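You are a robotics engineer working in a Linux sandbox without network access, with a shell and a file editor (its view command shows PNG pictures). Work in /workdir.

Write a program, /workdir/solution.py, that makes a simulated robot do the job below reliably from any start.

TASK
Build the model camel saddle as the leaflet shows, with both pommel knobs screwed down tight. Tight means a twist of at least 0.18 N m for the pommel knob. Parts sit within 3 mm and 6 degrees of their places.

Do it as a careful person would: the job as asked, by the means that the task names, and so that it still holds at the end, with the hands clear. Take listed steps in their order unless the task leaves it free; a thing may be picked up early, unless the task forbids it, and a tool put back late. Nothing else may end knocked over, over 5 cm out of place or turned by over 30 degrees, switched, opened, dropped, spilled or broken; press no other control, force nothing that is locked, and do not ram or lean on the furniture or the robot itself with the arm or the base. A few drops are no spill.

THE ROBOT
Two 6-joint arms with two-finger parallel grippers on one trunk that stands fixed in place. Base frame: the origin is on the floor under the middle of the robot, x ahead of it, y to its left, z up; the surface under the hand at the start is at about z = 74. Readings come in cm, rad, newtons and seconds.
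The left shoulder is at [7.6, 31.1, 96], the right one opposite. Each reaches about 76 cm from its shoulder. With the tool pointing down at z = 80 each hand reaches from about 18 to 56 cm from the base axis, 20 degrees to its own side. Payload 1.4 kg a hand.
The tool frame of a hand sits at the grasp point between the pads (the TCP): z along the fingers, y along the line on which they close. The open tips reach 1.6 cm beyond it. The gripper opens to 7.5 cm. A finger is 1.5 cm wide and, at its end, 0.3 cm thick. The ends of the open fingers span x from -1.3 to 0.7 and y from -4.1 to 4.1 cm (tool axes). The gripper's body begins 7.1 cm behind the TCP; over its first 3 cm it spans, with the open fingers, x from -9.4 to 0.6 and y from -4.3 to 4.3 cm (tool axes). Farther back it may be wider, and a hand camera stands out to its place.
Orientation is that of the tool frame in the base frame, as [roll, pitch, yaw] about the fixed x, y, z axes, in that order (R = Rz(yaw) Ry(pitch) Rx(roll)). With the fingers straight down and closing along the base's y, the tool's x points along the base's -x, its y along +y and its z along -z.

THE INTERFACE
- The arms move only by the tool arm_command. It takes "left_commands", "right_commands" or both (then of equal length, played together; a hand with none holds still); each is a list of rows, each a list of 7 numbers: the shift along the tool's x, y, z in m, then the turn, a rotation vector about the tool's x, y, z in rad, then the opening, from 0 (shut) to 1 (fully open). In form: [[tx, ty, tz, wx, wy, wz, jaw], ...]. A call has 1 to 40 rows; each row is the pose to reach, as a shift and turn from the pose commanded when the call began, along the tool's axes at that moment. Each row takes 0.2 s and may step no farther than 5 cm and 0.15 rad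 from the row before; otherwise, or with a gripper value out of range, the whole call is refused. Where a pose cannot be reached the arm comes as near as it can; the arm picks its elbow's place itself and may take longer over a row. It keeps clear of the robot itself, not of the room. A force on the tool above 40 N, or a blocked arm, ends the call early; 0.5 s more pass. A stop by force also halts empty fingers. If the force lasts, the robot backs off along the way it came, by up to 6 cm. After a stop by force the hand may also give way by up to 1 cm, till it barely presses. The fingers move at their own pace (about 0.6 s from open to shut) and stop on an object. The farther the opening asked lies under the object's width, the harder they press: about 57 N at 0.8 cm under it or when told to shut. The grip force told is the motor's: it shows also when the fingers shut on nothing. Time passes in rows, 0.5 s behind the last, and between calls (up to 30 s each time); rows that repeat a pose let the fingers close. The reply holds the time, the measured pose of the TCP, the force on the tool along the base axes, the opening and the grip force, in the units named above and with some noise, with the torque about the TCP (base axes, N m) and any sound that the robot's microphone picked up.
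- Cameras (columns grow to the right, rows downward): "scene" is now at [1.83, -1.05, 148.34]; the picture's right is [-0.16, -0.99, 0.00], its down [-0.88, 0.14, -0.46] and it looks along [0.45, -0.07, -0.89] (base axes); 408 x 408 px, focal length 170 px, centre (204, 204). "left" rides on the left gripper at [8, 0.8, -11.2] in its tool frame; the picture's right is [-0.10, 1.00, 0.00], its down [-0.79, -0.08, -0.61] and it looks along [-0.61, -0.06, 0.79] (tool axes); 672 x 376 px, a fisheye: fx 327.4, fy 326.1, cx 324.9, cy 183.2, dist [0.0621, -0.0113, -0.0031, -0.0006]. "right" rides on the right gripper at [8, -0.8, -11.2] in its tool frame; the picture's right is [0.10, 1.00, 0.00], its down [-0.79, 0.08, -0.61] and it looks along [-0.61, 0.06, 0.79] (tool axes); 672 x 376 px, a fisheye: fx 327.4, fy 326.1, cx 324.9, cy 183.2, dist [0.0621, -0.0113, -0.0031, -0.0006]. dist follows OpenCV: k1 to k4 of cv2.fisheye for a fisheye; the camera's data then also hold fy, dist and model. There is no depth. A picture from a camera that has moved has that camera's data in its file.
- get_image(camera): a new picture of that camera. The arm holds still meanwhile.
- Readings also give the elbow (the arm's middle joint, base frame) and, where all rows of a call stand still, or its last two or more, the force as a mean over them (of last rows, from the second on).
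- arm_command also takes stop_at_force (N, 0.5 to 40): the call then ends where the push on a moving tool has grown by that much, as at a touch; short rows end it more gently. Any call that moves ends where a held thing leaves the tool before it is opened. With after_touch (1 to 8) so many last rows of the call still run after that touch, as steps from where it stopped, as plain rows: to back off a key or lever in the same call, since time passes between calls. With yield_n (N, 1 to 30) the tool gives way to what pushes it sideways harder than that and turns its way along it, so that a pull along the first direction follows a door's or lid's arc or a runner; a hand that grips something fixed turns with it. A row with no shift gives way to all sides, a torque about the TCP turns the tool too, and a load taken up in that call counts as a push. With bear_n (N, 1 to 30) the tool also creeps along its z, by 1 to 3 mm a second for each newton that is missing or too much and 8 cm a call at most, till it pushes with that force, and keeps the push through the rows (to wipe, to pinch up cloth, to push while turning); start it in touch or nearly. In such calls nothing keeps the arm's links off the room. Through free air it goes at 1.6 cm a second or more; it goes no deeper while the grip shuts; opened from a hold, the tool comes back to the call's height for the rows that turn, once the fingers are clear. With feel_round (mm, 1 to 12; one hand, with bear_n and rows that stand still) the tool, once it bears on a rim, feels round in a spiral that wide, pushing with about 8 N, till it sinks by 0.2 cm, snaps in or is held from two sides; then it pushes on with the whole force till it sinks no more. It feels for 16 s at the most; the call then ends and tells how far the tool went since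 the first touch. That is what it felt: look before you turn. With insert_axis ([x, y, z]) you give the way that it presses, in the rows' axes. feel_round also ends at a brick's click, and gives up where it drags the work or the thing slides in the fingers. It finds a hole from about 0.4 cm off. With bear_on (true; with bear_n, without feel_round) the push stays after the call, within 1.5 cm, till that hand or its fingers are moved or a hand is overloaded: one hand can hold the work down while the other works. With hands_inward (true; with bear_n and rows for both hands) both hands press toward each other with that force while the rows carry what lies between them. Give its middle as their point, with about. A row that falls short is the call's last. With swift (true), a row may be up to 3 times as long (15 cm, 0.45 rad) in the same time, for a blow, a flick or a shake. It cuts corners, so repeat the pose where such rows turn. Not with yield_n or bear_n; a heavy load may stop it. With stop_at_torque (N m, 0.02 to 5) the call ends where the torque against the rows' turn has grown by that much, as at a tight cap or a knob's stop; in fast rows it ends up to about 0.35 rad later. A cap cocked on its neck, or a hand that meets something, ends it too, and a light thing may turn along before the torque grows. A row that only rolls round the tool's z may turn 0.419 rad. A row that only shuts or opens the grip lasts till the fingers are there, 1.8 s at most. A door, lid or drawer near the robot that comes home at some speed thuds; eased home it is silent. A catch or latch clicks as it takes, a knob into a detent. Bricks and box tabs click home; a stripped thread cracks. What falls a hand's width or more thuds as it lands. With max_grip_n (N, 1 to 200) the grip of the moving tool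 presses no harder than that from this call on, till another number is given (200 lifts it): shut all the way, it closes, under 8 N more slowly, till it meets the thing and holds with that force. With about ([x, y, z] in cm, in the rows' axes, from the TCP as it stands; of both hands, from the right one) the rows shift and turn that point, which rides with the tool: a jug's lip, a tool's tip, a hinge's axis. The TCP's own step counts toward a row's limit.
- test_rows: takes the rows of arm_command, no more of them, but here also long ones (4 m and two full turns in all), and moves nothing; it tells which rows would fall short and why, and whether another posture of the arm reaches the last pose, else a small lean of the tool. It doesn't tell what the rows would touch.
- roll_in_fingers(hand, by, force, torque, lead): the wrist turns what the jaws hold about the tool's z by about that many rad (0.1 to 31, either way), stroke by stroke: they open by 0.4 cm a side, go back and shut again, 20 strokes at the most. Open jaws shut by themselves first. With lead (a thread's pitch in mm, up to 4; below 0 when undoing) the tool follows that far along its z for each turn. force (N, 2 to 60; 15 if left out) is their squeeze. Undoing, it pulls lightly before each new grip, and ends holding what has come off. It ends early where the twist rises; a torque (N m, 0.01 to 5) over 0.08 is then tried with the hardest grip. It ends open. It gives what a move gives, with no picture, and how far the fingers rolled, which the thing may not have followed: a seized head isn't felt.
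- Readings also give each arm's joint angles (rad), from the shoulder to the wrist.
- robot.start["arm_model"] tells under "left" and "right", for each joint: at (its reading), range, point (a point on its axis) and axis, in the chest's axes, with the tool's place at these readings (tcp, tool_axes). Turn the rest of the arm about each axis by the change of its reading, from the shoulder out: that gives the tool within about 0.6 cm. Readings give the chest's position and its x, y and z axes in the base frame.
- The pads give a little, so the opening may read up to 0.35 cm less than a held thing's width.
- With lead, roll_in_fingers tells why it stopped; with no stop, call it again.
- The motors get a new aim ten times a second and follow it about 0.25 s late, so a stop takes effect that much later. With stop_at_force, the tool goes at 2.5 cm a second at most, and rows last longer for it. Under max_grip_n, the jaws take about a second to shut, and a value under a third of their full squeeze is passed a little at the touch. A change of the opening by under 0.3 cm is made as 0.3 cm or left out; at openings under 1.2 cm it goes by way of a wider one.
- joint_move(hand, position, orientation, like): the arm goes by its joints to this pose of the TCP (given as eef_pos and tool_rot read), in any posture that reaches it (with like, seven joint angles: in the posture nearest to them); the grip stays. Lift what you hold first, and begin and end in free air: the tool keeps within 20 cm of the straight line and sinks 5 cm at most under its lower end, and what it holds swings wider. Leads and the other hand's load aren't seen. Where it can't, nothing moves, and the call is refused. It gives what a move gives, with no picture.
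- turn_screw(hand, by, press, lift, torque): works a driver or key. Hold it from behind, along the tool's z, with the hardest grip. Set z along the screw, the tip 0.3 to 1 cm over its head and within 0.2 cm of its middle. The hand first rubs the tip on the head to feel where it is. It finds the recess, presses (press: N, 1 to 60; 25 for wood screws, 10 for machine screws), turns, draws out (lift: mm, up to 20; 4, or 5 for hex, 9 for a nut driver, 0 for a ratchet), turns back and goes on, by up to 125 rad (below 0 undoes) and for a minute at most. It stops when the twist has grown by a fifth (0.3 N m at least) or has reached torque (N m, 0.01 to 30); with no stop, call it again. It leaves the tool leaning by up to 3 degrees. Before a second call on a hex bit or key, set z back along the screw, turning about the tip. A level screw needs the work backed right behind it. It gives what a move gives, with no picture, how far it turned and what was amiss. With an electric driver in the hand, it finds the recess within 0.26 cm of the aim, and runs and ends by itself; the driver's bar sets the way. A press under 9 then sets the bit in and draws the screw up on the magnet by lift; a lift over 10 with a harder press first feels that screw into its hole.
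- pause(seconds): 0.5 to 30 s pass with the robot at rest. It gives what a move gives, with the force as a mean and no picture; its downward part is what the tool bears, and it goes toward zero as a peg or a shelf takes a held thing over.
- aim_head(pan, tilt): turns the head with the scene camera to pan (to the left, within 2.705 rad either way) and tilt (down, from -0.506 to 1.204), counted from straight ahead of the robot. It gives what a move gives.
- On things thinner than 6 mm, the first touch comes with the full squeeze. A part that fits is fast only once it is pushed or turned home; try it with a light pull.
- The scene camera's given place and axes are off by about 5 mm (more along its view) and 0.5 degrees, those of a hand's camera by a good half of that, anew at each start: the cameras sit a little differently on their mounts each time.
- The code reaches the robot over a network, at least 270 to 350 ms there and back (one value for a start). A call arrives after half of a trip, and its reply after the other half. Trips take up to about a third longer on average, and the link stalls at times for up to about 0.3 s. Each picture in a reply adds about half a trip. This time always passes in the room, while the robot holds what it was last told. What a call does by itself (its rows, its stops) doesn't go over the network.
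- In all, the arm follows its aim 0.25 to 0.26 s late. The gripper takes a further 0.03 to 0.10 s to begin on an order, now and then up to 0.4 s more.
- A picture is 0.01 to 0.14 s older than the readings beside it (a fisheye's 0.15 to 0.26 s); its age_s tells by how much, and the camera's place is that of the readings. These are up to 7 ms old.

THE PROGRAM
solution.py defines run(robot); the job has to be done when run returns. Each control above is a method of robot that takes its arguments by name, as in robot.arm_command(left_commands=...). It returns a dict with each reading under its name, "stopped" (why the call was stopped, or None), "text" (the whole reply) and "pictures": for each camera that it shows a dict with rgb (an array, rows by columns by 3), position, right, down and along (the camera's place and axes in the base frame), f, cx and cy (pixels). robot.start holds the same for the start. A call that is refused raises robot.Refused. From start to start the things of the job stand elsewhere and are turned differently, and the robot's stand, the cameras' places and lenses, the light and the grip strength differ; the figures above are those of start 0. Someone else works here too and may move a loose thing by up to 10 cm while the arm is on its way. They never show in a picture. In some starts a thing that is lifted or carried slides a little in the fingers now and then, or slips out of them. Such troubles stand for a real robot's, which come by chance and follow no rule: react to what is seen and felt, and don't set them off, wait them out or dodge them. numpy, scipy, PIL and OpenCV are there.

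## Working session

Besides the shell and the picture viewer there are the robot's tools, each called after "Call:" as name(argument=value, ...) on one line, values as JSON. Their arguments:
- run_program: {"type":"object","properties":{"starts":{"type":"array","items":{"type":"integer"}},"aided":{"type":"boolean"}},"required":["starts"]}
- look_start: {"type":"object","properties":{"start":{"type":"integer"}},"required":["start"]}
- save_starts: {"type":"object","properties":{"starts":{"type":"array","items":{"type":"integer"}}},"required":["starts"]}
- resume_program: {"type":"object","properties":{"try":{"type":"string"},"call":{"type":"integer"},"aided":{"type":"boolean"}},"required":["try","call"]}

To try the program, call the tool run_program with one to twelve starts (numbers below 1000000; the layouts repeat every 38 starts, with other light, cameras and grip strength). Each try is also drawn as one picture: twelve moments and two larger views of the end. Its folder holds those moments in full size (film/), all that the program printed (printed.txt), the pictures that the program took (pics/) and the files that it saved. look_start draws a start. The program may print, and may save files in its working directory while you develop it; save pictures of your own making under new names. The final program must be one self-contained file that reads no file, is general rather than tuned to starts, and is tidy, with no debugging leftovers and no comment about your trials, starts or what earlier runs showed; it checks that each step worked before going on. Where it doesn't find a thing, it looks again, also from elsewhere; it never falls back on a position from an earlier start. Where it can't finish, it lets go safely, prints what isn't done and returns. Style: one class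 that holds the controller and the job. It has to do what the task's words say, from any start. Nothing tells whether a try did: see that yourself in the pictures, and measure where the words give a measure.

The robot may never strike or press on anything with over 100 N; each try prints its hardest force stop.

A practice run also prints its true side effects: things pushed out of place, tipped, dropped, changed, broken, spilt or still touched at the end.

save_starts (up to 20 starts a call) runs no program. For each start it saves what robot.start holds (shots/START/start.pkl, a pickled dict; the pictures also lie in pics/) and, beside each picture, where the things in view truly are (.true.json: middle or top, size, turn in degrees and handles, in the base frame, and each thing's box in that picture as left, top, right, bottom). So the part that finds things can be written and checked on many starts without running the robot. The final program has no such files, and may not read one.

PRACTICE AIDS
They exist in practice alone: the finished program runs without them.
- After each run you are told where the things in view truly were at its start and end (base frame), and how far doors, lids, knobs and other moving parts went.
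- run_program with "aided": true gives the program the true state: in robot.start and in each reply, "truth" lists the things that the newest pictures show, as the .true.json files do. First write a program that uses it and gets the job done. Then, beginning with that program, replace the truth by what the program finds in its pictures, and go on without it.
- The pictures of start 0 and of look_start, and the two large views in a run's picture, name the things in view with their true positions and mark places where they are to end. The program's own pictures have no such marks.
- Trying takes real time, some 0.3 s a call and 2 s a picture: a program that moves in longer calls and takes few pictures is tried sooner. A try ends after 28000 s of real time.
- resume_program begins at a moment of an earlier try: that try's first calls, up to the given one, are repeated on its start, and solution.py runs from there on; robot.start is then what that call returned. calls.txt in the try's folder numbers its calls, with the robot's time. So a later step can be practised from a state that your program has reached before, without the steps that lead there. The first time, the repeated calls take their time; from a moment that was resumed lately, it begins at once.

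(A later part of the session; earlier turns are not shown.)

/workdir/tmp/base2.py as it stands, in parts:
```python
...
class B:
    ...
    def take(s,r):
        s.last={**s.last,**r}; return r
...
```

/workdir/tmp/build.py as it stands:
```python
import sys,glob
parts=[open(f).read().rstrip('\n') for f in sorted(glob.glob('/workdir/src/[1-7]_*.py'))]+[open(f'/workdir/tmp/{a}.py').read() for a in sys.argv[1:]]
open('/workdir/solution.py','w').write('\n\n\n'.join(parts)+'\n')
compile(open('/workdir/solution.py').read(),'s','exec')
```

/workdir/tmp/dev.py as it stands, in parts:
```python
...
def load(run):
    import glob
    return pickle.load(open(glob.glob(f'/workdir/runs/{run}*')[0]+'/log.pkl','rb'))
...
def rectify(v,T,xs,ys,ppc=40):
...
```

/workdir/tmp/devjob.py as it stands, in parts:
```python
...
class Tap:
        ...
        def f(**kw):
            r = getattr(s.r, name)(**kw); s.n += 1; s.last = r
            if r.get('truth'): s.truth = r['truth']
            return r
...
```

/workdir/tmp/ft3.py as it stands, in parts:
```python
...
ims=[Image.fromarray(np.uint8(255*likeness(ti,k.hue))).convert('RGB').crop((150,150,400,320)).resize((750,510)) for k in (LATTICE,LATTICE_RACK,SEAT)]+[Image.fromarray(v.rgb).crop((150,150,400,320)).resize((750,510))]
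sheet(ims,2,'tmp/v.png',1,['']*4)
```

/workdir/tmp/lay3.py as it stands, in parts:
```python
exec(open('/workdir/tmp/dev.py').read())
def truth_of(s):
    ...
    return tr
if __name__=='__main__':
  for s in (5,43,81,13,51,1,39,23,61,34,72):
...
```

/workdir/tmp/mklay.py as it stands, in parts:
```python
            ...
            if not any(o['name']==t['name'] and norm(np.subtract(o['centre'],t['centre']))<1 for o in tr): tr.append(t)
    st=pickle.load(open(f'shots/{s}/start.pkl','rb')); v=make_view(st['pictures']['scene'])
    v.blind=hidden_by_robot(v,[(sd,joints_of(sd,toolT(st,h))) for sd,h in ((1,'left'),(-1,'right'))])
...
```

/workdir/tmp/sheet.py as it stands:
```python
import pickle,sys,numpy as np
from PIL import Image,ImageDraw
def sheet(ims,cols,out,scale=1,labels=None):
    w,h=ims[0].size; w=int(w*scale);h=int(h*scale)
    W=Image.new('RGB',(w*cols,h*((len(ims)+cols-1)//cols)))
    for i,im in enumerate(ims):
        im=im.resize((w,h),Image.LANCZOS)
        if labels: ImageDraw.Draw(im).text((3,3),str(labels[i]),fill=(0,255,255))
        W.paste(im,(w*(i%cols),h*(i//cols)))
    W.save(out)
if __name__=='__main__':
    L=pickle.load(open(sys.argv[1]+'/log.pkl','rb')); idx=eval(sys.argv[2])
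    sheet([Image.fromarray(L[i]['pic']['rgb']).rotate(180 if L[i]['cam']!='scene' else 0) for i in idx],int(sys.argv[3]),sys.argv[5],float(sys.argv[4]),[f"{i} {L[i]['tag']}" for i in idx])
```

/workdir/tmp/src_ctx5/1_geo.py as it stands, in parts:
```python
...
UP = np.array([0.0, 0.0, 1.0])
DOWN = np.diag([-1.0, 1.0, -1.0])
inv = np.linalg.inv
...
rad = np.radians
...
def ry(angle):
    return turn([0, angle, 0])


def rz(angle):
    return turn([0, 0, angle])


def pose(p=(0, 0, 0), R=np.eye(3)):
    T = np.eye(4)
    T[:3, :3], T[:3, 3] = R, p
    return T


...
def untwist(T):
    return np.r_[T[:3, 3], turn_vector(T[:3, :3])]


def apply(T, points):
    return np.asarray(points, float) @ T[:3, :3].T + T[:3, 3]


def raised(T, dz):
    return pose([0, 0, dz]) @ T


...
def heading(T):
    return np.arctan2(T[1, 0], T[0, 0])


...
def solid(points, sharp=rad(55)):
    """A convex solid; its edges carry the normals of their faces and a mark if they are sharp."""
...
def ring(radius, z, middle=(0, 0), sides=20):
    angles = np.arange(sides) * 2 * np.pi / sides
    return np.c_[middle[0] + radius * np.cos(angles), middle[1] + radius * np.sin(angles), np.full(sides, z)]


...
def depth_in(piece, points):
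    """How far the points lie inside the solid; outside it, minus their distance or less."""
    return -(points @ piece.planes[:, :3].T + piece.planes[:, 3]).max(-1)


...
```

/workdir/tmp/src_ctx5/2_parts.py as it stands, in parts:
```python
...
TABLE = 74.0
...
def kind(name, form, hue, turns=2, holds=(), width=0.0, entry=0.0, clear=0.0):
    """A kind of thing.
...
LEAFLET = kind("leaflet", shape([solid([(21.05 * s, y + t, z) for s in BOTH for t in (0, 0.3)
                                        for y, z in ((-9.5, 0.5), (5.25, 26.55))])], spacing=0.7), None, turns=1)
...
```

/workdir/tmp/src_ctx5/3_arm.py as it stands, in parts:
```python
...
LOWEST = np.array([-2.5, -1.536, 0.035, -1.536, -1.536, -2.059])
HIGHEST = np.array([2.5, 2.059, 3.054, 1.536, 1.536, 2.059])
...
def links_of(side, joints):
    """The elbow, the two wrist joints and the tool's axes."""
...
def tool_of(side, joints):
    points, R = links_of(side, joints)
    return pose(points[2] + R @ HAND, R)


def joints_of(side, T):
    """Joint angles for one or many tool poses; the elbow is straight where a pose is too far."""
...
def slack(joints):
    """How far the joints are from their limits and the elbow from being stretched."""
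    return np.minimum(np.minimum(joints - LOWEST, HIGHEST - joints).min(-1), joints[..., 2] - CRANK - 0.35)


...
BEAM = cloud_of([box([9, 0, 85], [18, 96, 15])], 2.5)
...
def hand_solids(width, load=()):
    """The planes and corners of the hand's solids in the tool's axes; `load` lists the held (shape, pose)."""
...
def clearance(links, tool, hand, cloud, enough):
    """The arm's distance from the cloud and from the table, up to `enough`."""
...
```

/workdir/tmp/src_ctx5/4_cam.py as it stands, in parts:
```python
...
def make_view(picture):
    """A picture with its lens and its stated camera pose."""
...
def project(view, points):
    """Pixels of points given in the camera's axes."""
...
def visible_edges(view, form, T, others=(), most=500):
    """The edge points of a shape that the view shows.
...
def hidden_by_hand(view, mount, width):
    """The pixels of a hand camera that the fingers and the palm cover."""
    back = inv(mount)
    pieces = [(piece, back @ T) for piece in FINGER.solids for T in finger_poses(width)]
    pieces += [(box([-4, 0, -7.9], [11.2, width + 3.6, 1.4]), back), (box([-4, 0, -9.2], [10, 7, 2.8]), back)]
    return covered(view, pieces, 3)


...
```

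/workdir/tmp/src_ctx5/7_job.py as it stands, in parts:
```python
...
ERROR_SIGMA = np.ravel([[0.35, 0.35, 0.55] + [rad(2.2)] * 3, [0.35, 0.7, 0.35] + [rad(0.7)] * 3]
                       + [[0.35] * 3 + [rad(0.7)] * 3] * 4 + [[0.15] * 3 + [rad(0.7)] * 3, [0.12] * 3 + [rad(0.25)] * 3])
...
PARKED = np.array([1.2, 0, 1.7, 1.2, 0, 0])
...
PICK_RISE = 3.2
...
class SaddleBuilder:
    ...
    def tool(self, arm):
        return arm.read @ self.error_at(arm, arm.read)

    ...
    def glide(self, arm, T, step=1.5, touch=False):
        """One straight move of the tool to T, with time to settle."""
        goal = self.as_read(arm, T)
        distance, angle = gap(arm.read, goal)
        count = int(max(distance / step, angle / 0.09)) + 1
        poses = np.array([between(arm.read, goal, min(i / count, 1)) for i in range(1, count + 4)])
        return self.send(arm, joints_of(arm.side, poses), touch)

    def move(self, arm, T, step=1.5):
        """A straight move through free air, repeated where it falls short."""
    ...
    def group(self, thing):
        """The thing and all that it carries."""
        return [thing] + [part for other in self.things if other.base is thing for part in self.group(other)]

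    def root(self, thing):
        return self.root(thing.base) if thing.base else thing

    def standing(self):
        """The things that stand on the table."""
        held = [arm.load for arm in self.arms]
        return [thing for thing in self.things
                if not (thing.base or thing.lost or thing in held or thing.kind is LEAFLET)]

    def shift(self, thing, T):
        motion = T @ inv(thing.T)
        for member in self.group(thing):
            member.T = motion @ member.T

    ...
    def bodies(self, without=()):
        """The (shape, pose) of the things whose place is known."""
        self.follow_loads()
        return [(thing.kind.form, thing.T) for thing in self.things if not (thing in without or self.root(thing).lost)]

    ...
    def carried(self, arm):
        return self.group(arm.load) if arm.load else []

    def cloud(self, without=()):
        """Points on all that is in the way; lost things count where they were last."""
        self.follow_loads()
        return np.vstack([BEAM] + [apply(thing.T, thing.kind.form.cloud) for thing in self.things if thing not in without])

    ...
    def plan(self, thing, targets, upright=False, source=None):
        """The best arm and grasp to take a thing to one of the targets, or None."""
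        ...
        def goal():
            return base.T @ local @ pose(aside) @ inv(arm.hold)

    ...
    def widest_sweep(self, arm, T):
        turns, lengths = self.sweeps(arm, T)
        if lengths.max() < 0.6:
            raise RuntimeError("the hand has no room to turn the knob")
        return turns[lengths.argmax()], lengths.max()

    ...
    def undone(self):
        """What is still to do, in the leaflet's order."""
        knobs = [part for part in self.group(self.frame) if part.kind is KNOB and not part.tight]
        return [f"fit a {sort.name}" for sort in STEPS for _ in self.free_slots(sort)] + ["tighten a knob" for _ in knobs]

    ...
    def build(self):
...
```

```bash
cd /workdir && cat > tmp/sim.py <<'E'
exec(open('/workdir/tmp/dev.py').read())
import io,contextlib,traceback
LAY=pickle.load(open('/workdir/tmp/layouts.pkl','rb'))
START=pickle.load(open('/workdir/shots/0/start.pkl','rb'))
class Fake:
    class Refused(Exception): pass
    start=START
    def pause(s,**k): return None
class Sim(SaddleBuilder):
    def __init__(s,n,seed=0,push=None):
        super().__init__(Fake()); L=LAY[n]; s.out=[]; s.rng=np.random.default_rng(seed+100*n); s.push=push; s.views_n=[]
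        lf=L['leaflet'] if L['leaflet'] is not None else pose([74,-2,TABLE],rz(rad(-90)))
        T={k:list(v) for k,v in L['T'].items()}; T['leaflet']=[lf]
        if len(T['collar'])<2: T['collar'].append(pose([35,42,TABLE]))
        for t in s.things:
            if not t.base: s.shift(t,T[t.kind.name].pop()); t.lost=0.
        top=np.vstack([apply(lf,[[x,y,0] for x in (-52,52) for y in (-52,11)])]+[apply(t.T,ring(5,0)) for t in s.things if not t.base and t.kind is not LEAFLET])
        s.table=solid(np.vstack([top-99*UP,top+99*UP]))
        for a in s.arms:
            a.read=a.aim=tool_of(a.side,PARKED*[a.side,1,1,1,1,1]); a.calibrated=True
            a.errors=ERROR_SIGMA*s.rng.normal(size=len(ERROR_SIGMA))*(seed>0); a.errors[-6:]=0
    def note(s,r): return super().note(r) if r else r
    def send(s,arm,path,touch=False):
        q=np.array(path)
        if np.minimum(q-LOWEST,HIGHEST-q).min()<-.03: s.out.append('LIMIT%.2f'%np.minimum(q-LOWEST,HIGHEST-q).min())
        arm.read=arm.aim=tool_of(arm.side,path[-1])
    def set_jaw(s,arm,width): arm.jaw=float(np.clip(width/7.5,0,1)); arm.width=width
    def shut_on(s,arm,sort): arm.jaw=0; arm.width=sort.width
    def hand_view(s,arm):
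        v=Record(**vars(arm.lens)); v.T=s.tool(arm)@arm.mount; v.arm=arm; v.blind=None; return v
    def match(s,view,things,search=0):
        for t in things: t.seen=None
    def look(s,arm,thing,search=0):
        v=s.hand_view(arm); v.seen=True
        for t in s.standing(): t.seen=None
        return v
    def come_down(s,arm,thing,goal,heights,*a):
        s.glide(arm,raised(goal(),heights[-1])); v=s.hand_view(arm); v.blind=hidden_by_hand(v,arm.mount,arm.width); G=s.group(s.root(thing))
        n=sum(visible_edges(v,p.kind.form,p.T,s.bodies([p])).weight.sum() for p in G)
        if n<(16 if s.root(thing).kind.round else 80): s.out.append(f'VIEW{n:.0f}')
    def measure_hold(s,v): pass
    def check_seat(s,v,t): pass
    def screw(s,arm,knob,take):
        s.out[-1]+=f's{s.widest_sweep(arm,knob.T@take)[1]:.1f}'; knob.tight=True; s.set_jaw(arm,5.7); s.move(arm,raised(s.tool(arm),PICK_RISE))
    def pick(s,plan,errand=None):
        p=np.degrees(np.arccos(-plan.take[2,2]))
        s.out.append(f"{'' if errand is None else '>'}{plan.thing.kind.name.split()[-1][0].upper()}{plan.arm.name[0]}{p:.0f}"+(f"({errand[0,3]:.0f},{errand[1,3]:.0f},{np.degrees(heading(errand))%180:.0f})" if errand is not None else '')+(f'c{plan.cost:.1f}' if plan.cost>2.5 else ''))
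        super().pick(plan,errand)
    def approach(s,arm,thing,goal):
        if s.push and s.push(s,s.root(thing),arm):
            s.push=None; t=s.root(thing); cloud=s.cloud(s.group(t)+s.carried(arm))
            for _ in range(200):
                T=pose(rz(s.rng.uniform(0,7))@[9,0,0])@t.T@pose(R=rz(s.rng.normal(0,.2)))
                if depth_in(t.kind.form.hull,apply(inv(T),cloud)).max()<-1.5 and depth_in(s.table,apply(T,t.kind.form.hull.corners)).min()>0: break
            s.shift(t,T); s.out.append(f'[push {t.kind.name.split()[-1]} {T[0,3]:.0f},{T[1,3]:.0f}]'); raise RuntimeError('pushed')
        return super().approach(arm,thing,goal)
    def attempt(s,action,*a):
        if action==s.retreat: return super().attempt(action,*a)
        def g(*a):
            try: action(*a)
            except RuntimeError as x:
                if str(x)!='pushed': s.out.append('!'+str(x)[:34].replace(' ','_')+'@'+'<'.join(f.name for f in traceback.extract_tb(x.__traceback__)[::-1][1:3]))
                if s.troubles>=2 and str(x)!='pushed': s.troubles=99
                raise
        return super().attempt(g,*a)
def trial(n,seed=0,push=None):
    s=Sim(n,seed,push); t0=time.time()
    with contextlib.redirect_stdout(io.StringIO()): s.build()
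    o=[x for i,x in enumerate(s.out) if x[0]!='!' or x not in s.out[:i]]
    print(f"{n:2d} {'FAIL' if s.undone() else 'ok'} {time.time()-t0:.0f}s",' '.join(o),flush=True); return s
if __name__=='__main__':
    for n in eval(sys.argv[1]): trial(n,int(sys.argv[2]) if len(sys.argv)>2 else 0)
E
export OMP_NUM_THREADS=1 OPENBLAS_NUM_THREADS=1; (python3 tmp/sim.py "range(0,38,2)" > tmp/o1.txt 2>&1 &  python3 tmp/sim.py "range(1,38,2)" > tmp/o2.txt 2>&1; wait); sort -n tmp/o1.txt tmp/o2.txt
```

```text
Still running in the background as job /tmp/bash_jobs.1000/6319ae93cb07 (pid 6178).
```

```bash
cd /workdir && sort -n tmp/o1.txt tmp/o2.txt
```

```text
 0 ok 13s >Fl0(34,0,90) Lr0 Lr0 Al0 Al15c2.7 Sr10 Cl0 Cl30 Kr0s4.1 >Kr30(48,0,0) Kl0s4.1
 1 ok 14s >Fr0(30,3,90) Lr0 Lr0 Al0 Al15c2.8 Sr10 Cl0 Cl15 Kr0s4.1 >Kr0(44,-4,0) Kl0s4.2
 2 ok 11s Lr10 Ll40c3.1 Al0 Al15c2.6 Sl0 Cl0 Cl0 >Kr45(36,-4,0) Kl0s4.2 >Kr0(36,-8,0) Kl0s4.0
 3 FAIL 6s >Fl0(28,6,90) Lr0 !no_arm_can_bring_the_side_lattice@work<g
 4 FAIL 91s >Fl0(34,18,120) Lr10 Ll60c2.7 Al0 Al0 >Sr0(32,-12,45) Sl0 Cl0 !no_arm_can_bring_the_collar@work<g
 5 FAIL 3s Lr30 Lr40 !no_arm_can_bring_the_arch@work<g
 6 FAIL 64s >Fl0(32,21,105) Lr20 Lr50 Al0 Al0 >Sr0(36,-12,90) Sl10 Cl0 !no_arm_can_bring_the_collar@work<g
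 7 FAIL 11s >Fl0(32,15,75) Lr10 Lr20 Al0 Al0 !no_arm_can_bring_the_seat@work<g
 8 FAIL 76s >Fl0(34,3,75) Lr0 Lr0 Al0 !there_is_no_free_way_for_the_arm@approach<approach Al15c2.7 Sr10 Cl0 !no_arm_can_bring_the_collar@work<g
 9 ok 12s >Fl0(36,21,90) Lr30 Lr50 Al0 Al15c2.7 Sr40 VIEW56 Cl0 Cl0 Kl0s4.1 >Kr0(40,-8,0) Kl0s4.1
10 ok 13s >Fl0(32,0,105) Lr0 Lr50c2.7 Al0 Al15c2.6 Sr0 Cl0 Cl45c2.9 Kr0s4.1 >Kr45(48,0,0) Kl0s4.1
11 ok 11s >Fl0(30,12,90) Lr0 Lr20 Al0 Al0 Sr20 Cl0 Cl0 Kl0s4.2 Kl0s4.1
12 ok 14s >Fl0(38,21,75) Lr30 Lr40 Al0 Al0c2.7 Sl10 Cl0 Cl15 >Kr45(48,0,0) Kl0s4.2 >Kr0(44,-4,0) Kl0s4.1
13 ok 12s >Fl0(34,3,120) Ll60c2.5 Lr60c3.4 Al0 Al15c2.6 Sr30c2.8 Cl0 Cl15 Kl0s4.2 Kr0c2.5s4.0
14 FAIL 9s Ll10 Ll30 Al0 Al0 !no_arm_can_bring_the_seat@work<g
15 FAIL 61s >Fl0(32,6,105) Lr0 Lr10 Al0 Al0c2.6 Sr20 Cl0 !no_arm_can_bring_the_collar@work<g
16 FAIL 6s >Fl0(28,6,90) Lr0 !no_arm_can_bring_the_side_lattice@work<g
17 FAIL 44s >Fl0(34,18,75) Lr20 Lr30 Al0 Al0 Sl10 Cl0 !no_arm_can_bring_the_collar@work<g
18 FAIL 2s Lr40 !no_arm_can_bring_the_side_lattice@work<g
19 FAIL 130s >Fl0(32,6,75) Lr0 Lr0 Al0 Al0 Sr10 !no_arm_can_bring_the_collar@work<g
20 ok 17s >Fl0(42,12,60) Lr20 Lr30 Al0 Al0c2.7 Sl0 Cl0 >Cr0(28,16,0)c3.1 Cl0 >Kr30(36,-8,0) Kl0s4.0 >Kr0(36,-12,0) Kl0c3.0s4.1
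21 FAIL 115s >Fl0(36,21,90) Lr30 Lr50 Al0 Al0 Sl0 !no_arm_can_bring_the_collar@work<g
22 FAIL 5s >Fl0(30,3,90) Lr30 !no_arm_can_bring_the_side_lattice@work<g
23 FAIL 63s >Fl0(34,6,75) Lr0 Lr10 Al0 Al0 Sr10 Cl0 !no_arm_can_bring_the_collar@work<g
24 FAIL 51s >Fl0(36,21,15) Ll10 Ll30 Al0 Al0 Sl0 Cl0 !no_arm_can_bring_the_collar@work<g
25 FAIL 16s >Fl0(36,0,75) Lr0 Lr10 Al0 Al15c2.7 !no_arm_can_bring_the_seat@work<g
26 ok 16s >Fl0(40,-0,90) Lr0 Lr20 Al0 Al30c3.2 VIEW69 Sl10 Cl0 Cr0 Kr0s4.1 >Kr30(28,-16,0) Kl0c3.2s4.1
27 FAIL 48s >Fl0(34,18,75) Lr20 Ll30 Al0c2.6 Al0c2.8 Sr30 Cl0 !no_arm_can_bring_the_collar@work<g
28 ok 12s >Fl0(36,21,60) Ll40 Ll40 Al15c2.7 Al15c3.1 Sl10 Cl0 Cl0 Kl0s4.2 >Kr0(40,-8,0) Kl0s4.1
29 ok 12s >Fl0(30,9,90) Lr0 Lr10 Al0 Al0 Sr20 Cl0 Cl15 Kr0s4.1 >Kr30(48,0,0) Kl0s4.2
30 FAIL 27s >Fl0(30,21,90) Lr20 Lr40 Al0 Al0 Sl40c2.5 VIEW72 Cl0 Cl0 >Kr0(36,-12,0) Kl0s4.2 !no_arm_can_bring_the_knob@work<g
31 FAIL 14s >Fl0(46,12,15) Lr30 Lr60 Al0 Al30c3.1 VIEW69 Sr40 VIEW59 Cl0 Cl30 Kl0s4.0 !no_arm_can_bring_the_knob@work<g
32 FAIL 8s >Fl0(46,6,0) !no_arm_can_bring_the_side_lattice@work<g
33 FAIL 5s >Fl0(28,0,90) Lr0 !no_arm_can_bring_the_side_lattice@work<g
34 FAIL 12s >Fl0(36,18,165) Lr0 Ll30 Al0 !there_is_no_free_way_for_the_arm@approach<approach Al0 !no_arm_can_bring_the_seat@work<g
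35 ok 13s >Fl0(32,18,90) Lr20 Ll40 Al0 Al0 Sl0 Cl0 Cl0 >Kr0(36,-4,0) Kl0s4.2 >Kr0(36,-12,0) Kl0s4.1
36 FAIL 33s >Fl0(36,3,75) Lr0 Lr10 Al0 Al0c2.7 Sr10 Cl55c3.3 !no_arm_can_bring_the_collar@work<g
37 FAIL 18s >Fl0(34,9,90) Lr0 Lr20 Al0c2.9 Al0c3.1 Sl20 Cl0 Cl0 Kr0s4.0 !no_arm_can_bring_the_knob@work<g
```

```bash
cd /workdir && cat > tmp/t.py <<'E'
exec(open('/workdir/tmp/dev.py').read())
ims=[]
for s in (5,13,23):
    st=pickle.load(open(f'shots/{s}/start.pkl','rb')); v=make_view(st['pictures']['scene'])
    print(v.T[:3,3])
    ims.append(rectify(v,pose([0,0,89.3],rz(rad(-90))),(-50,50),(-15,35),10))
    im=np.array(ims[-1]);im=cv2.remap(v.rgb,project(v,apply(inv(v.T)@pose([0,0,89.3],rz(rad(-90))),np.dstack([*np.meshgrid(np.arange(-50,50,.1),np.arange(30,-10,-.1)),np.zeros((400,1000))]))).astype(np.float32),None,cv2.INTER_CUBIC)
    for x in range(-50,51,10):
        cv2.putText(im,str(-x),((x+50)*10-8,12),0,.4,(0,255,255))
        for y in range(-10,31,5): cv2.circle(im,((x+50)*10,(30-y)*10),2,(0,255,255),-1);cv2.putText(im,str(y),(2,(30-y)*10+4),0,.4,(0,255,255))
    ims[-1]=Image.fromarray(im)
sheet(ims[:2],1,'tmp/v.png',1,['5','13'])
print({k:v for k,v in st.items() if k not in('pictures','text')})
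E
python3 tmp/t.py
```

```text
[  2.06  -1.21 148.58]
[  1.84   1.98 148.55]
[  1.48   0.91 148.02]
{'stopped': None, 'time_s': 0.0, 'left_eef_pos': [34.91, 18.53, 96.25], 'left_tool_rot': [-3.135, 0.002, -3.14], 'left_contact_force': [-0.4, 0.8, -0.3], 'left_torque': [0.02, -0.02, -0.01], 'left_width': 7.5, 'left_grip_force': 0.0, 'left_joint angles': [0.328, 0.305, 0.0, 1.543, 1.29, 1.564, 0.332], 'left_elbow': [15.4, 26.8, 121.21], 'right_eef_pos': [28.1, -43.96, 96.01], 'right_tool_rot': [-3.122, -0.005, 3.138], 'right_contact_force': [0.6, -0.3, 0.2], 'right_torque': [-0.03, 0.01, 0.0], 'right_width': 7.5, 'right_grip_force': 0.1, 'right_joint angles': [-0.475, 0.105, 0.0, 1.796, 1.237, 1.59, -0.469], 'right_elbow': [10.22, -32.22, 122.29], 'chest position': [0.01, -0.01, 96.01], 'chest axes': [[1.0, 0.0, 0.0], [0.0, 1.0, 0.0], [0.0, 0.0, 1.0]], 'head pan, tilt': [0.148, 1.143], 'arm_model': {'left': {'at': [0.32899, 0.30473, 0.0, 1.54252, 1.29015, 1.56451, 0.33109], 'range': [[-2.58309, 3.01942], [-1.53589, 2.05949], [0.0, 0.0], [0.03491, 3.05433], [-1.53589, 1.53589], [0.03491, 3.10669], [-2.05949, 2.05949]], 'point': [[6.0, 30.0, -4.09], [7.89, 29.35, 0.0], [7.89, 29.35, 0.0], [15.39, 26.79, 25.18], [39.25, 18.65, 24.27], [43.01, 17.37, 16.88], [39.28, 18.62, 13.34]], 'axis': [[0.0, 0.0, -1.0], [0.323, 0.9464, 0.0], [0.0, 0.0, 0.0], [0.323, 0.9464, 0.0], [0.323, 0.9464, 0.0], [0.9464, -0.323, 0.0041], [-0.0019, 0.0073, 1.0]], 'slides': [False, False, False, False, False, False, False], 'tcp': [34.91, 18.51, 0.23], 'tool_axes': [[-1.0, -0.0022, -0.0018], [-0.0022, 1.0, -0.0073], [0.0019, -0.0073, -1.0]]}, 'right': {'at': [-0.47421, 0.10437, 0.0, 1.79577, 1.23796, 1.59052, -0.47019], 'range': [[-2.58309, 3.01942], [-1.53589, 2.05949], [0.0, 0.0], [0.03491, 3.05433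], [-1.53589, 1.53589], [0.03491, 3.10669], [-2.05949, 2.05949]], 'point': [[6.0, -30.0, -4.09], [7.78, -30.91, 0.0], [7.78, -30.91, 0.0], [10.23, -32.17, 26.26], [32.58, -43.64, 24.01], [36.12, -45.46, 16.62], [32.58, -43.72, 13.08]], 'axis': [[0.0, 0.0, 1.0], [0.4566, 0.8897, 0.0], [0.0, 0.0, 0.0], [0.4566, 0.8897, 0.0], [0.4566, 0.8897, 0.0], [-0.8897, 0.4566, -0.0035], [-0.0059, -0.0192, -0.9998]], 'slides': [False, False, False, False, False, False, False], 'tcp': [28.1, -43.95, 0.01], 'tool_axes': [[-1.0, 0.0041, 0.0058], [0.004, 0.9998, -0.0192], [-0.0059, -0.0192, -0.9998]]}}}
```

View /workdir/tmp/v.png

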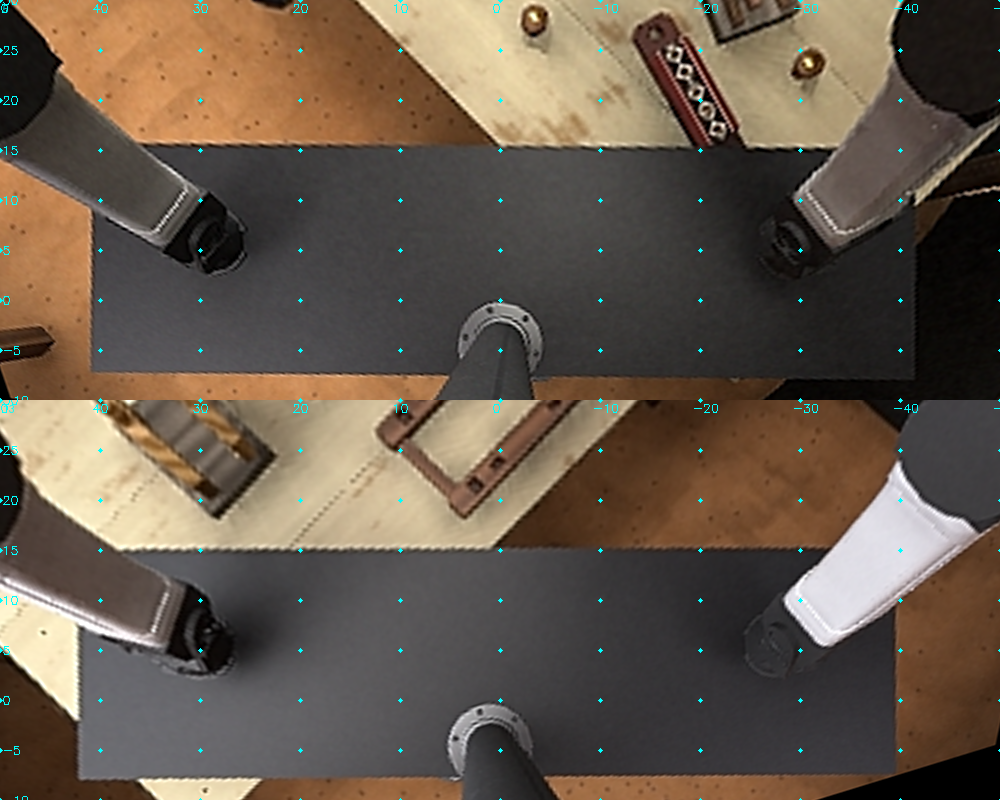

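```bash
cd /workdir && cat > tmp/probe.py <<'E'
import pickle
def run(robot):
    st = robot.start; out = []
    T0 = pose(st['left_eef_pos'], Rotation.from_euler('xyz', st['left_tool_rot']).as_matrix())
    def row(T): return [*(untwist(inv(T0) @ T) * [.01, .01, .01, 1, 1, 1]), 1.0]
    cases = [(y, z, yaw, pitch) for y in (10, 30) for z, yaw, pitch in ((76.3, 0, 0), (76.3, 60, 0), (76.3, 90, 0), (76.3, -90, 0), (76.3, 0, -20), (76.3, 0, -35), (76.3, 0, 30), (90, 0, 0), (90, 90, 0), (95, 0, 0), (99, 0, 0), (70, 0, 0))]
    for y, z, yaw, pitch in cases:
        R = rz(rad(yaw)) @ ry(-rad(pitch)) @ DOWN
        poses = [pose([x, y, z], R) for x in np.arange(34, 10, -1.0)]
        try: r = robot.test_rows(left_commands=[row(T) for T in poses])
        except robot.Refused as x: r = dict(text=str(x))
        out.append(((y, z, yaw, pitch), poses, r))
    pickle.dump(out, open('probe.pkl', 'wb'))
E
python3 tmp/build.py probe
```

```text
(no output)
```

Call:
run_program(starts=[0])

```text
start 0: the program ran to its end; ended at 10 s after 24 calls; force stops 0; side effects: none; picture: runs/025_start0/film.png
truly, at the start (base frame, cm): saddle frame middle [40.3, 3.3, 75.2], turned 144.0 degrees; saddle arch middle [46.4, 27.6, 83.3], turned -88.0 degrees; side lattice middle [48.1, -23.7, 78.7], turned -93.0 degrees; pommel collar middle [31.1, 32.3, 75.5], turned 114.0 degrees; saddle arch middle [46.6, 21.2, 83.3], turned -88.0 degrees; side lattice middle [54.1, -24.0, 78.7], turned -93.0 degrees; pommel collar middle [58.8, 34.5, 75.5], turned 44.0 degrees; saddle seat middle [33.0, -35.6, 75.3], turned -131.0 degrees; pommel knob middle [61.1, -29.1, 75.5], turned 164.0 degrees; pommel knob middle [37.9, -17.0, 75.5], turned -143.0 degrees;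 arch rack middle [46.5, 24.4, 75.3], turned -88.0 degrees; lattice rack middle [51.1, -23.9, 75.3], turned -93.0 degrees
truly, at the end (base frame, cm): saddle frame middle [40.3, 3.3, 75.2], turned 144.0 degrees; saddle arch middle [46.4, 27.6, 83.3], turned -88.0 degrees; side lattice middle [48.1, -23.7, 78.7], turned -93.0 degrees; pommel collar middle [31.1, 32.3, 75.5], turned 114.0 degrees; saddle arch middle [46.6, 21.2, 83.3], turned -88.0 degrees; side lattice middle [54.1, -24.0, 78.7], turned -93.0 degrees; pommel collar middle [58.8, 34.5, 75.5], turned 44.0 degrees; saddle seat middle [33.0, -35.6, 75.3], turned -131.0 degrees; pommel knob middle [61.1, -29.1, 75.5], turned 164.0 degrees; pommel knob middle [37.9, -17.0, 75.5], turned -143.0 degrees; arch rack middle [46.5, 24.4, 75.3], turned -88.0 degrees; lattice rack middle [51.1, -23.9, 75.3], turned -93.0 degrees
```

```bash
cd /workdir && python3 tmp/build.py devjob && python3 - <<'E'
import pickle
out=pickle.load(open('runs/025_start0/probe.pkl','rb'))
print(out[0][2])
for c,p,r in out[1:]: print(c,r['text'][:420])
E
```

```text
{'stopped': None, 'text': "left hand would fall short: row 19, 20, 21, 22, 23, 24 (row 19: the arm would meet the robot's body; short by 1.2 cm and 0.0 rad; no clear posture reaches the last pose from here)", 'left hand would fall short': "row 19, 20, 21, 22, 23, 24 (row 19: the arm would meet the robot's body; short by 1.2 cm and 0.0 rad; no clear posture reaches the last pose from here)", 'pictures': {}}
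(10, 76.3, 60, 0) left hand would fall short: row 14, 15, 16, 17, 18, 19, 20, 21, 22, 23, 24 (row 14: the arm would meet the robot's body; short by 1.0 cm and 0.0 rad; no clear posture reaches the last pose from here)
(10, 76.3, 90, 0) left hand would fall short: row 1, 2, 3, 4, 5, 6, 7, 8, 9, 10, 11, 12, 13, 14, 15, 16, 17, 18, 19, 20, 21, 22, 23, 24 (row 1: joint 6 at its end (1 is at the shoulder); short by 0.3 cm and 0.017 rad; no clear posture reaches the last pose from here)
(10, 76.3, -90, 0) left hand would fall short: row 13, 14, 15, 16, 17, 18, 19, 20, 21, 22, 23, 24 (row 13: the arm would meet the robot's body; short by 0.8 cm and 0.0 rad; no clear posture reaches the last pose from here)
(10, 76.3, 0, -20) left hand would fall short: row 20, 21, 22, 23, 24 (row 20: the arm would meet the robot's body; short by 1.0 cm and 0.0 rad; no clear posture reaches the last pose from here)
(10, 76.3, 0, -35) left hand would fall short: row 21, 22, 23, 24 (row 21: the arm would meet the robot's body; short by 1.1 cm and 0.0 rad; no clear posture reaches the last pose from here)
(10, 76.3, 0, 30) left hand would fall short: row 4, 5, 6, 7, 8, 9, 10, 11, 12, 13, 14, 15, 16, 17, 18, 19, 20, 21, 22, 23, 24 (row 4: the arm would meet the robot's body; short by 0.4 cm and 0.0 rad; no clear posture reaches the last pose from here)
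(10, 90, 0, 0) every row is in reach
(10, 90, 90, 0) left hand would fall short: row 1, 2, 3, 4, 5, 6, 7, 8, 9, 10, 11, 12, 13, 14, 15, 16, 17, 18, 19, 20, 21, 22, 23, 24 (row 1: joint 6 at its end (1 is at the shoulder); short by 0.3 cm and 0.017 rad; no clear posture reaches the last pose from here)
(10, 95, 0, 0) every row is in reach
(10, 99, 0, 0) every row is in reach
(10, 70, 0, 0) left hand would fall short: row 9, 10, 11, 12, 13, 14, 15, 16, 17, 18, 19, 20, 21, 22, 23, 24 (row 9: the arm would meet the robot's body; short by 0.7 cm and 0.0 rad; no clear posture reaches the last pose from here)
(30, 76.3, 0, 0) left hand would fall short: row 15, 16, 17, 18, 19, 20, 21, 22, 23, 24 (row 15: the arm would meet the robot's body; short by 0.6 cm and 0.0 rad; no clear posture reaches the last pose from here)
(30, 76.3, 60, 0) left hand would fall short: row 14, 15, 16, 17, 18, 19, 20, 21, 22, 23, 24 (row 14: the arm would meet the robot's body; short by 1.1 cm and 0.0 rad; no clear posture reaches the last pose from here)
(30, 76.3, 90, 0) left hand would fall short: row 13, 14, 15, 16, 17, 18, 19, 20, 21, 22, 23, 24 (row 13: the arm would meet the robot's body; short by 0.8 cm and 0.0 rad; no clear posture reaches the last pose from here)
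(30, 76.3, -90, 0) left hand would fall short: row 13, 14, 15, 16, 17, 18, 19, 20, 21, 22, 23, 24 (row 13: the arm would meet the robot's body; short by 0.8 cm and 0.0 rad; no clear posture reaches the last pose from here)
(30, 76.3, 0, -20) left hand would fall short: row 20, 21, 22, 23, 24 (row 20: the arm would meet the robot's body; short by 1.0 cm and 0.0 rad; no clear posture reaches the last pose from here)
(30, 76.3, 0, -35) left hand would fall short: row 21, 22, 23, 24 (row 21: the arm would meet the robot's body; short by 1.1 cm and 0.0 rad; no clear posture reaches the last pose from here)
(30, 76.3, 0, 30) left hand would fall short: row 4, 5, 6, 7, 8, 9, 10, 11, 12, 13, 14, 15, 16, 17, 18, 19, 20, 21, 22, 23, 24 (row 4: the arm would meet the robot's body; short by 0.4 cm and 0.0 rad; no clear posture reaches the last pose from here)
(30, 90, 0, 0) left hand would fall short: row 14, 15, 16, 17, 18, 19, 20, 21, 22, 23, 24 (row 14: the arm would meet the robot's body; short by 0.4 cm and 0.0 rad; no clear posture reaches the last pose from here)
(30, 90, 90, 0) left hand would fall short: row 17, 18, 19, 20, 21, 22, 23, 24 (row 17: the arm would meet the robot's body; short by 1.2 cm and 0.0 rad; no clear posture reaches the last pose from here)
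(30, 95, 0, 0) left hand would fall short: row 20, 21, 22, 23, 24 (row 20: the arm would meet the robot's body; short by 1.2 cm and 0.0 rad; no clear posture reaches the last pose from here)
(30, 99, 0, 0) left hand would fall short: row 22, 23, 24 (row 22: joint 4 at its end (1 is at the shoulder); short by 0.7 cm and 0.0 rad; no clear posture reaches the last pose from here)
(30, 70, 0, 0) left hand would fall short: row 9, 10, 11, 12, 13, 14, 15, 16, 17, 18, 19, 20, 21, 22, 23, 24 (row 9: the arm would meet the robot's body; short by 0.6 cm and 0.0 rad; no clear posture reaches the last pose from here)
```

```bash
cd /workdir && cat > tmp/probe.py <<'E'
import pickle
def run(robot):
    st = robot.start; out = []; rng = np.random.default_rng(1)
    T0 = pose(st['left_eef_pos'], Rotation.from_euler('xyz', st['left_tool_rot']).as_matrix())
    while len(out) < 220:
        y, z, yaw, pitch, jaw = rng.uniform([-15, 75.5, -110, -35, .3], [52, 92, 110, 45, 1])
        if rng.random() < .5: z = rng.uniform(75.5, 79)
        if rng.random() < .4: pitch = 0
        R = rz(rad(yaw)) @ ry(-rad(pitch)) @ DOWN
        poses = np.array([pose([x, y, z], R) for x in np.arange(35, 15, -.5)])
        if slack(joints_of(1, poses)).min() < .05: continue
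        try: r = robot.test_rows(left_commands=[[*(untwist(inv(T0) @ T) * [.01, .01, .01, 1, 1, 1]), jaw] for T in poses])
        except robot.Refused as x: r = dict(text=str(x))
        out.append(((y, z, yaw, pitch, jaw), poses, r))
    pickle.dump(out, open('probe.pkl', 'wb'))
E
python3 tmp/build.py probe
```

```text
(no output)
```

Call:
run_program(starts=[0], aided=true)

```text
start 0: the program ran to its end; ended at 89 s after 220 calls; force stops 0; side effects: none; picture: runs/026_start0/film.png
truly, at the start (base frame, cm): saddle frame middle [40.3, 3.3, 75.2], turned 144.0 degrees; saddle arch middle [46.4, 27.6, 83.3], turned -88.0 degrees; side lattice middle [48.1, -23.7, 78.7], turned -93.0 degrees; pommel collar middle [31.1, 32.3, 75.5], turned 114.0 degrees; saddle arch middle [46.6, 21.2, 83.3], turned -88.0 degrees; side lattice middle [54.1, -24.0, 78.7], turned -93.0 degrees; pommel collar middle [58.8, 34.5, 75.5], turned 44.0 degrees; saddle seat middle [33.0, -35.6, 75.3], turned -131.0 degrees; pommel knob middle [61.1, -29.1, 75.5], turned 164.0 degrees; pommel knob middle [37.9, -17.0, 75.5], turned -143.0 degrees; arch rack middle [46.5, 24.4, 75.3], turned -88.0 degrees; lattice rack middle [51.1, -23.9, 75.3], turned -93.0 degrees
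truly, at the end (base frame, cm): saddle frame middle [40.3, 3.3, 75.2], turned 144.0 degrees; saddle arch middle [46.4, 27.6, 83.3], turned -88.0 degrees; side lattice middle [48.1, -23.7, 78.7], turned -93.0 degrees; pommel collar middle [31.1, 32.3, 75.5], turned 114.0 degrees; saddle arch middle [46.6, 21.2, 83.3], turned -88.0 degrees; side lattice middle [54.1, -24.0, 78.7], turned -93.0 degrees; pommel collar middle [58.8, 34.5, 75.5], turned 44.0 degrees; saddle seat middle [33.0, -35.6, 75.3], turned -131.0 degrees; pommel knob middle [61.1, -29.1, 75.5], turned 164.0 degrees; pommel knob middle [37.9, -17.0, 75.5], turned -143.0 degrees; arch rack middle [46.5, 24.4, 75.3], turned -88.0 degrees; lattice rack middle [51.1, -23.9, 75.3], turned -93.0 degrees
```

```bash
cd /workdir && python3 tmp/build.py devjob && cat > tmp/t.py <<'E'
exec(open('/workdir/tmp/dev.py').read())
import re
out=pickle.load(open('runs/026_start0/probe.pkl','rb'))
D=[]
for c,p,r in out:
    m=re.search(r"\(row (\d+): ([^;]*);",r['text'])
    k=int(m.group(1))-1 if m else 40
    if m and 'body' not in m.group(2): print(m.group(2));continue
    D.append((c,p,k))
print(len(D),sum(k==40 for c,p,k in D),sum(k==0 for c,p,k in D))
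def rooms(cloud,c,T): return clearance(links_of(1,joints_of(1,T))[0],T,hand_solids(7.5*c[4]),cloud,5)
for front,top,bot in ((16,85,80),(16,84,80),(16,83,78),(16,85,77),(15.5,84,77)):
    g=np.stack(np.meshgrid(np.arange(front,5,-.5),np.arange(-44,44.1,.5),np.linspace(bot,top,12)),-1).reshape(-1,3)
    g=g[(g[:,0]==front)|(g[:,2]==top)|(abs(g[:,1])>43.9)]
    cloud=np.vstack([g]+[ring(4.5,z,(6,30)) for z in np.arange(85,100,.5)])
    hit=np.array([rooms(cloud,c,p[k]) for c,p,k in D if 0<k<40]);ok=np.array([rooms(cloud,c,p[k-1]) for c,p,k in D if k==40])
    print(front,top,bot,'first blocked',np.percentile(hit,[0,5,25,50,75,95,100]),'free',np.percentile(ok,[0,5,25,50]))
    if (front,top,bot)==(16,84,80):
        for h,(c,p,k) in zip(hit,[d for d in D if 0<d[2]<40]):
            if h>1.5 or h<-1: print('   ',np.array(c).round(1),p[k][0,3],round(h,1))
E
python3 tmp/t.py
```

```text
220 30 0
16 85 80 first blocked [-2.25 -0.99 -0.09  0.23  0.7   1.63  2.8 ] free [-0.72  0.38  1.6   2.5 ]
16 84 80 first blocked [-1.88 -0.88 -0.02  0.46  0.93  1.76  2.8 ] free [-0.72  0.55  1.84  2.64]
    [ 49.7  82.1 -45.    0.    0.4] 17.0 2.3
    [ -6.1  78.7 -35.4  35.    0.6] 28.5 -1.3
    [ 28.5  78.9 -95.6   0.    0.4] 23.0 1.7
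    [40.4 77.  93.3 18.2  0.4] 22.5 1.7
    [12.3 77.4 -6.3 34.7  0.4] 31.0 -1.2
    [   6.1   87.4 -102.2    0.     0.3] 20.0 2.4
    [ 32.7  88.  -92.8   0.    0.8] 19.0 2.4
    [  4.3  78.1 -86.2   6.5   0.5] 22.5 1.8
    [  22.9   91.  -105.9   34.3    1. ] 17.5 2.0
    [32.2 78.  -8.   2.3  0.8] 19.5 -1.0
    [ 25.9  77.5 -83.6 -32.3   0.3] 22.0 1.6
    [ 34.9  78.5 104.4  33.3   0.4] 22.5 1.9
    [ -7.8  83.3 -90.6   9.6   0.5] 21.0 2.3
    [ 50.8  84.6 -69.2 -27.7   0.3] 19.0 2.2
    [  1.6  76.8 -16.7  41.3   0.9] 31.0 -1.3
    [ 25.   77.3  83.6 -22.3   0.3] 22.0 1.5
    [ 40.9  76.  -21.7  30.9   0.6] 21.5 -1.9
    [  8.2  86.6 -64.    5.8   0.5] 20.0 1.5
    [24.3 90.9 90.1  0.   0.5] 18.5 2.8
    [ 39.6  84.2  92.1 -21.5   0.6] 21.0 1.7
    [ -0.7  77.2 -39.1  25.9   0.8] 27.0 -1.0
    [44.  76.6 10.9 35.8  0.9] 31.0 -1.2
    [33.9 79.2 74.2  0.   0.4] 22.0 1.6
    [ 34.6  82.7 -94.4   0.    0.5] 21.5 2.5
16 83 78 first blocked [-1.59 -0.48 -0.    0.5   1.16  2.15  2.84] free [-0.72  0.55  1.91  3.28]
16 85 77 first blocked [-2.25 -0.99 -0.15  0.22  0.68  1.63  2.8 ] free [-0.72  0.38  1.6   2.5 ]
15.5 84 77 first blocked [-1.88 -0.68  0.26  0.63  1.26  2.13  2.93] free [-0.72  0.55  1.88  2.8 ]
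```

```bash
cd /workdir && cat > tmp/t.py <<'E'
exec(open('/workdir/tmp/sim.py').read().split("if __name__")[0])
for n,L in LAY.items():
    T=L['T']['seat'][0]
    if T[0,3]<29: print(n,'seat',T[:2,3],round(np.degrees(heading(T)))%180,end='; ')
print()
for n,L in LAY.items():
    print(n,*[f"{T[0,3]:.0f},{T[1,3]:.0f},{round(np.degrees(heading(T)))%180}" for k in ('frame','lattice rack','arch rack') for T in L['T'][k]],end=' | ')
s=Sim(0);print(len(s.cloud()),len(BEAM),[(k,len(v.form.cloud)) for k,v in KIND.items()])
import cProfile,pstats
cProfile.run('trial(9)','/tmp/p');pstats.Stats('/tmp/p').sort_stats('cumtime').print_stats(22)
E
python3 tmp/t.py | cut -c1-1500 | grep -v '^$'
```

```text
1 seat [ 28.2 -22.5] 110; 3 seat [ 24.7 -24.2] 58; 5 seat [ 25. -23.] 30; 7 seat [ 23.7 -12.2] 104; 14 seat [21.1  2.5] 94; 20 seat [27.9 -9.5] 82; 24 seat [26.7 -8.1] 82; 25 seat [22.8  3.9] 83; 26 seat [ 26.4 -17.2] 110; 29 seat [ 25.9 -17.6] 119; 30 seat [ 28.7 -30.2] 97; 34 seat [ 23.3 -16.2] 78; 35 seat [ 27.3 -13.6] 86; 
0 40,3,144 51,-24,87 46,24,92 | 1 32,5,11 46,-20,86 49,33,101 | 2 33,16,178 50,-2,101 46,47,54 | 3 34,-1,2 50,-21,100 47,19,82 | 4 42,6,107 48,-18,90 46,37,72 | 5 58,-3,56 40,-28,21 75,11,43 | 6 48,16,95 48,-8,88 47,39,95 | 7 38,21,0 45,-6,81 41,39,81 | 8 40,3,158 45,-28,81 48,28,108 | 9 48,18,13 59,-9,73 47,44,75 | 10 34,-2,7 56,-20,83 46,18,114 | 11 34,17,15 45,-14,90 48,36,93 | 12 43,18,2 42,-19,86 49,40,83 | 13 36,-0,136 69,-3,154 32,36,137 | 14 41,15,74 37,-13,77 36,39,99 | 15 35,9,8 46,-16,83 38,30,109 | 16 40,10,170 50,-17,93 46,38,105 | 17 39,14,27 51,-10,90 45,40,84 | 18 53,10,94 53,-14,85 53,38,113 | 19 42,6,83 47,-21,119 38,32,93 | 20 44,12,90 51,-15,95 51,39,117 | 21 42,20,155 52,-6,81 38,48,98 | 22 43,5,175 58,-13,88 36,28,122 | 23 40,8,33 50,-18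,88 44,30,90 | 24 42,15,96 41,-9,91 35,38,108 | 25 44,6,179 50,-15,75 37,30,124 | 26 49,8,160 54,-20,59 45,30,94 | 27 36,22,147 50,-4,108 49,49,128 | 28 49,20,27 55,-7,123 51,43,78 | 29 36,8,91 43,-18,59 42,33,107 | 30 45,17,74 51,-15,95 49,40,98 | 31 52,8,1 61,-22,67 41,29,95 | 32 48,6,0 62,-17,94 53,27,84 | 33 46,7,157 54,-21,82 48,34,65 | 34 46,12,62 39,-15,92 40,35,87 | 35 30,18,53 50,-8,108 43,44,111 | 36 50,9,93 50,-14,86 40,30,86 | 37 42,9,42 48,-15,98 54,33,86 | 10056 1284 [('frame', 1736), ('arch rack', 1030), ('lattice rack', 834), ('seat', 1446), ('collar', 236), ('knob', 218), ('side lattice', 572), ('arch', 765), ('leaflet', 144)]
 9 ok 15s >Fl0(36,21,90) Lr30 Lr50 Al0 Al15c2.7 Sr40 VIEW56 Cl0 Cl0 Kl0s4.1 >Kr0(40,-8,0) Kl0s4.1
Sun Jan  3 04:26:06 2027    /tmp/p
         6991708 function calls (6988271 primitive calls) in 14.865 seconds
   Ordered by: cumulative time
   List reduced from 333 to 22 due to restriction <22>
   ncalls  tottime  percall  cumtime  percall filename:lineno(function)
        1    0.000    0.000   14.873   14.873 {built-in method builtins.exec}
        1    0.002    0.002   14.873   14.873 <string>:1(<module>)
        1    0.000    0.000   14.871   14.871 <string>:66(trial)
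        1    0.000    0.000   14.867   14.867 /workdir/src/7_job.py:902(build)
       24    0.000    0.000   14.861    0.619 <string>:57(attempt)
       24    0.000    0.000   14.860    0.619 /workdir/src/7_job.py:888(attempt)
       24    0.000    0.000   14.860    0.619 <string>:59(g)
       22    0.000    0.000   14.602    0.664 /workdir/src/7_job.py:853(work)
       20    0.001    0.000    7.962    0.398 <string>:49(approach)
       20    0.007    0.000    7.961    0.398 /workdir/src/7_job.py:510(approach)
       49    0.040    0.001    7.914    0.162 /workdir/src/7_job.py:482(travel)
       10    0.000    0.000    7.377    0.738 /workdir/src/7_job.py:834(fetch)
    12590    3.503    0.000    6.321    0.001 /workdir/src/3_arm.py:80(clearance)
     8834    0.049    0.000    6.035    0.001 /workdir/src/7_job.py:475(room)
       11    0.000    0.000    6.030    0.548 <string>:45(pick)
       11    0.000    0.000    6.029    0.548 /workdir/src/7_job.py:567(pick)
       11    0.000    0.000    6.003    0.546 /workdir/src/7_job.py:555(grip)
     2678    0.004    0.000    5.737    0.002 {built-in method builtins.all}
     8089    0.022    0.000    5.722    0.001 /workdir/src/7_job.py:491(free)
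   372378    4.245    0.000    4.245    0.000 {method 'reduce' of 'numpy.ufunc' objects}
        2    0.019    0.009    4.109    2.055 /workdir/src/7_job.py:814(better_site)
     1249    0.033    0.000    3.255    0.003 /workdir/src/7_job.py:418(best_turn)
```

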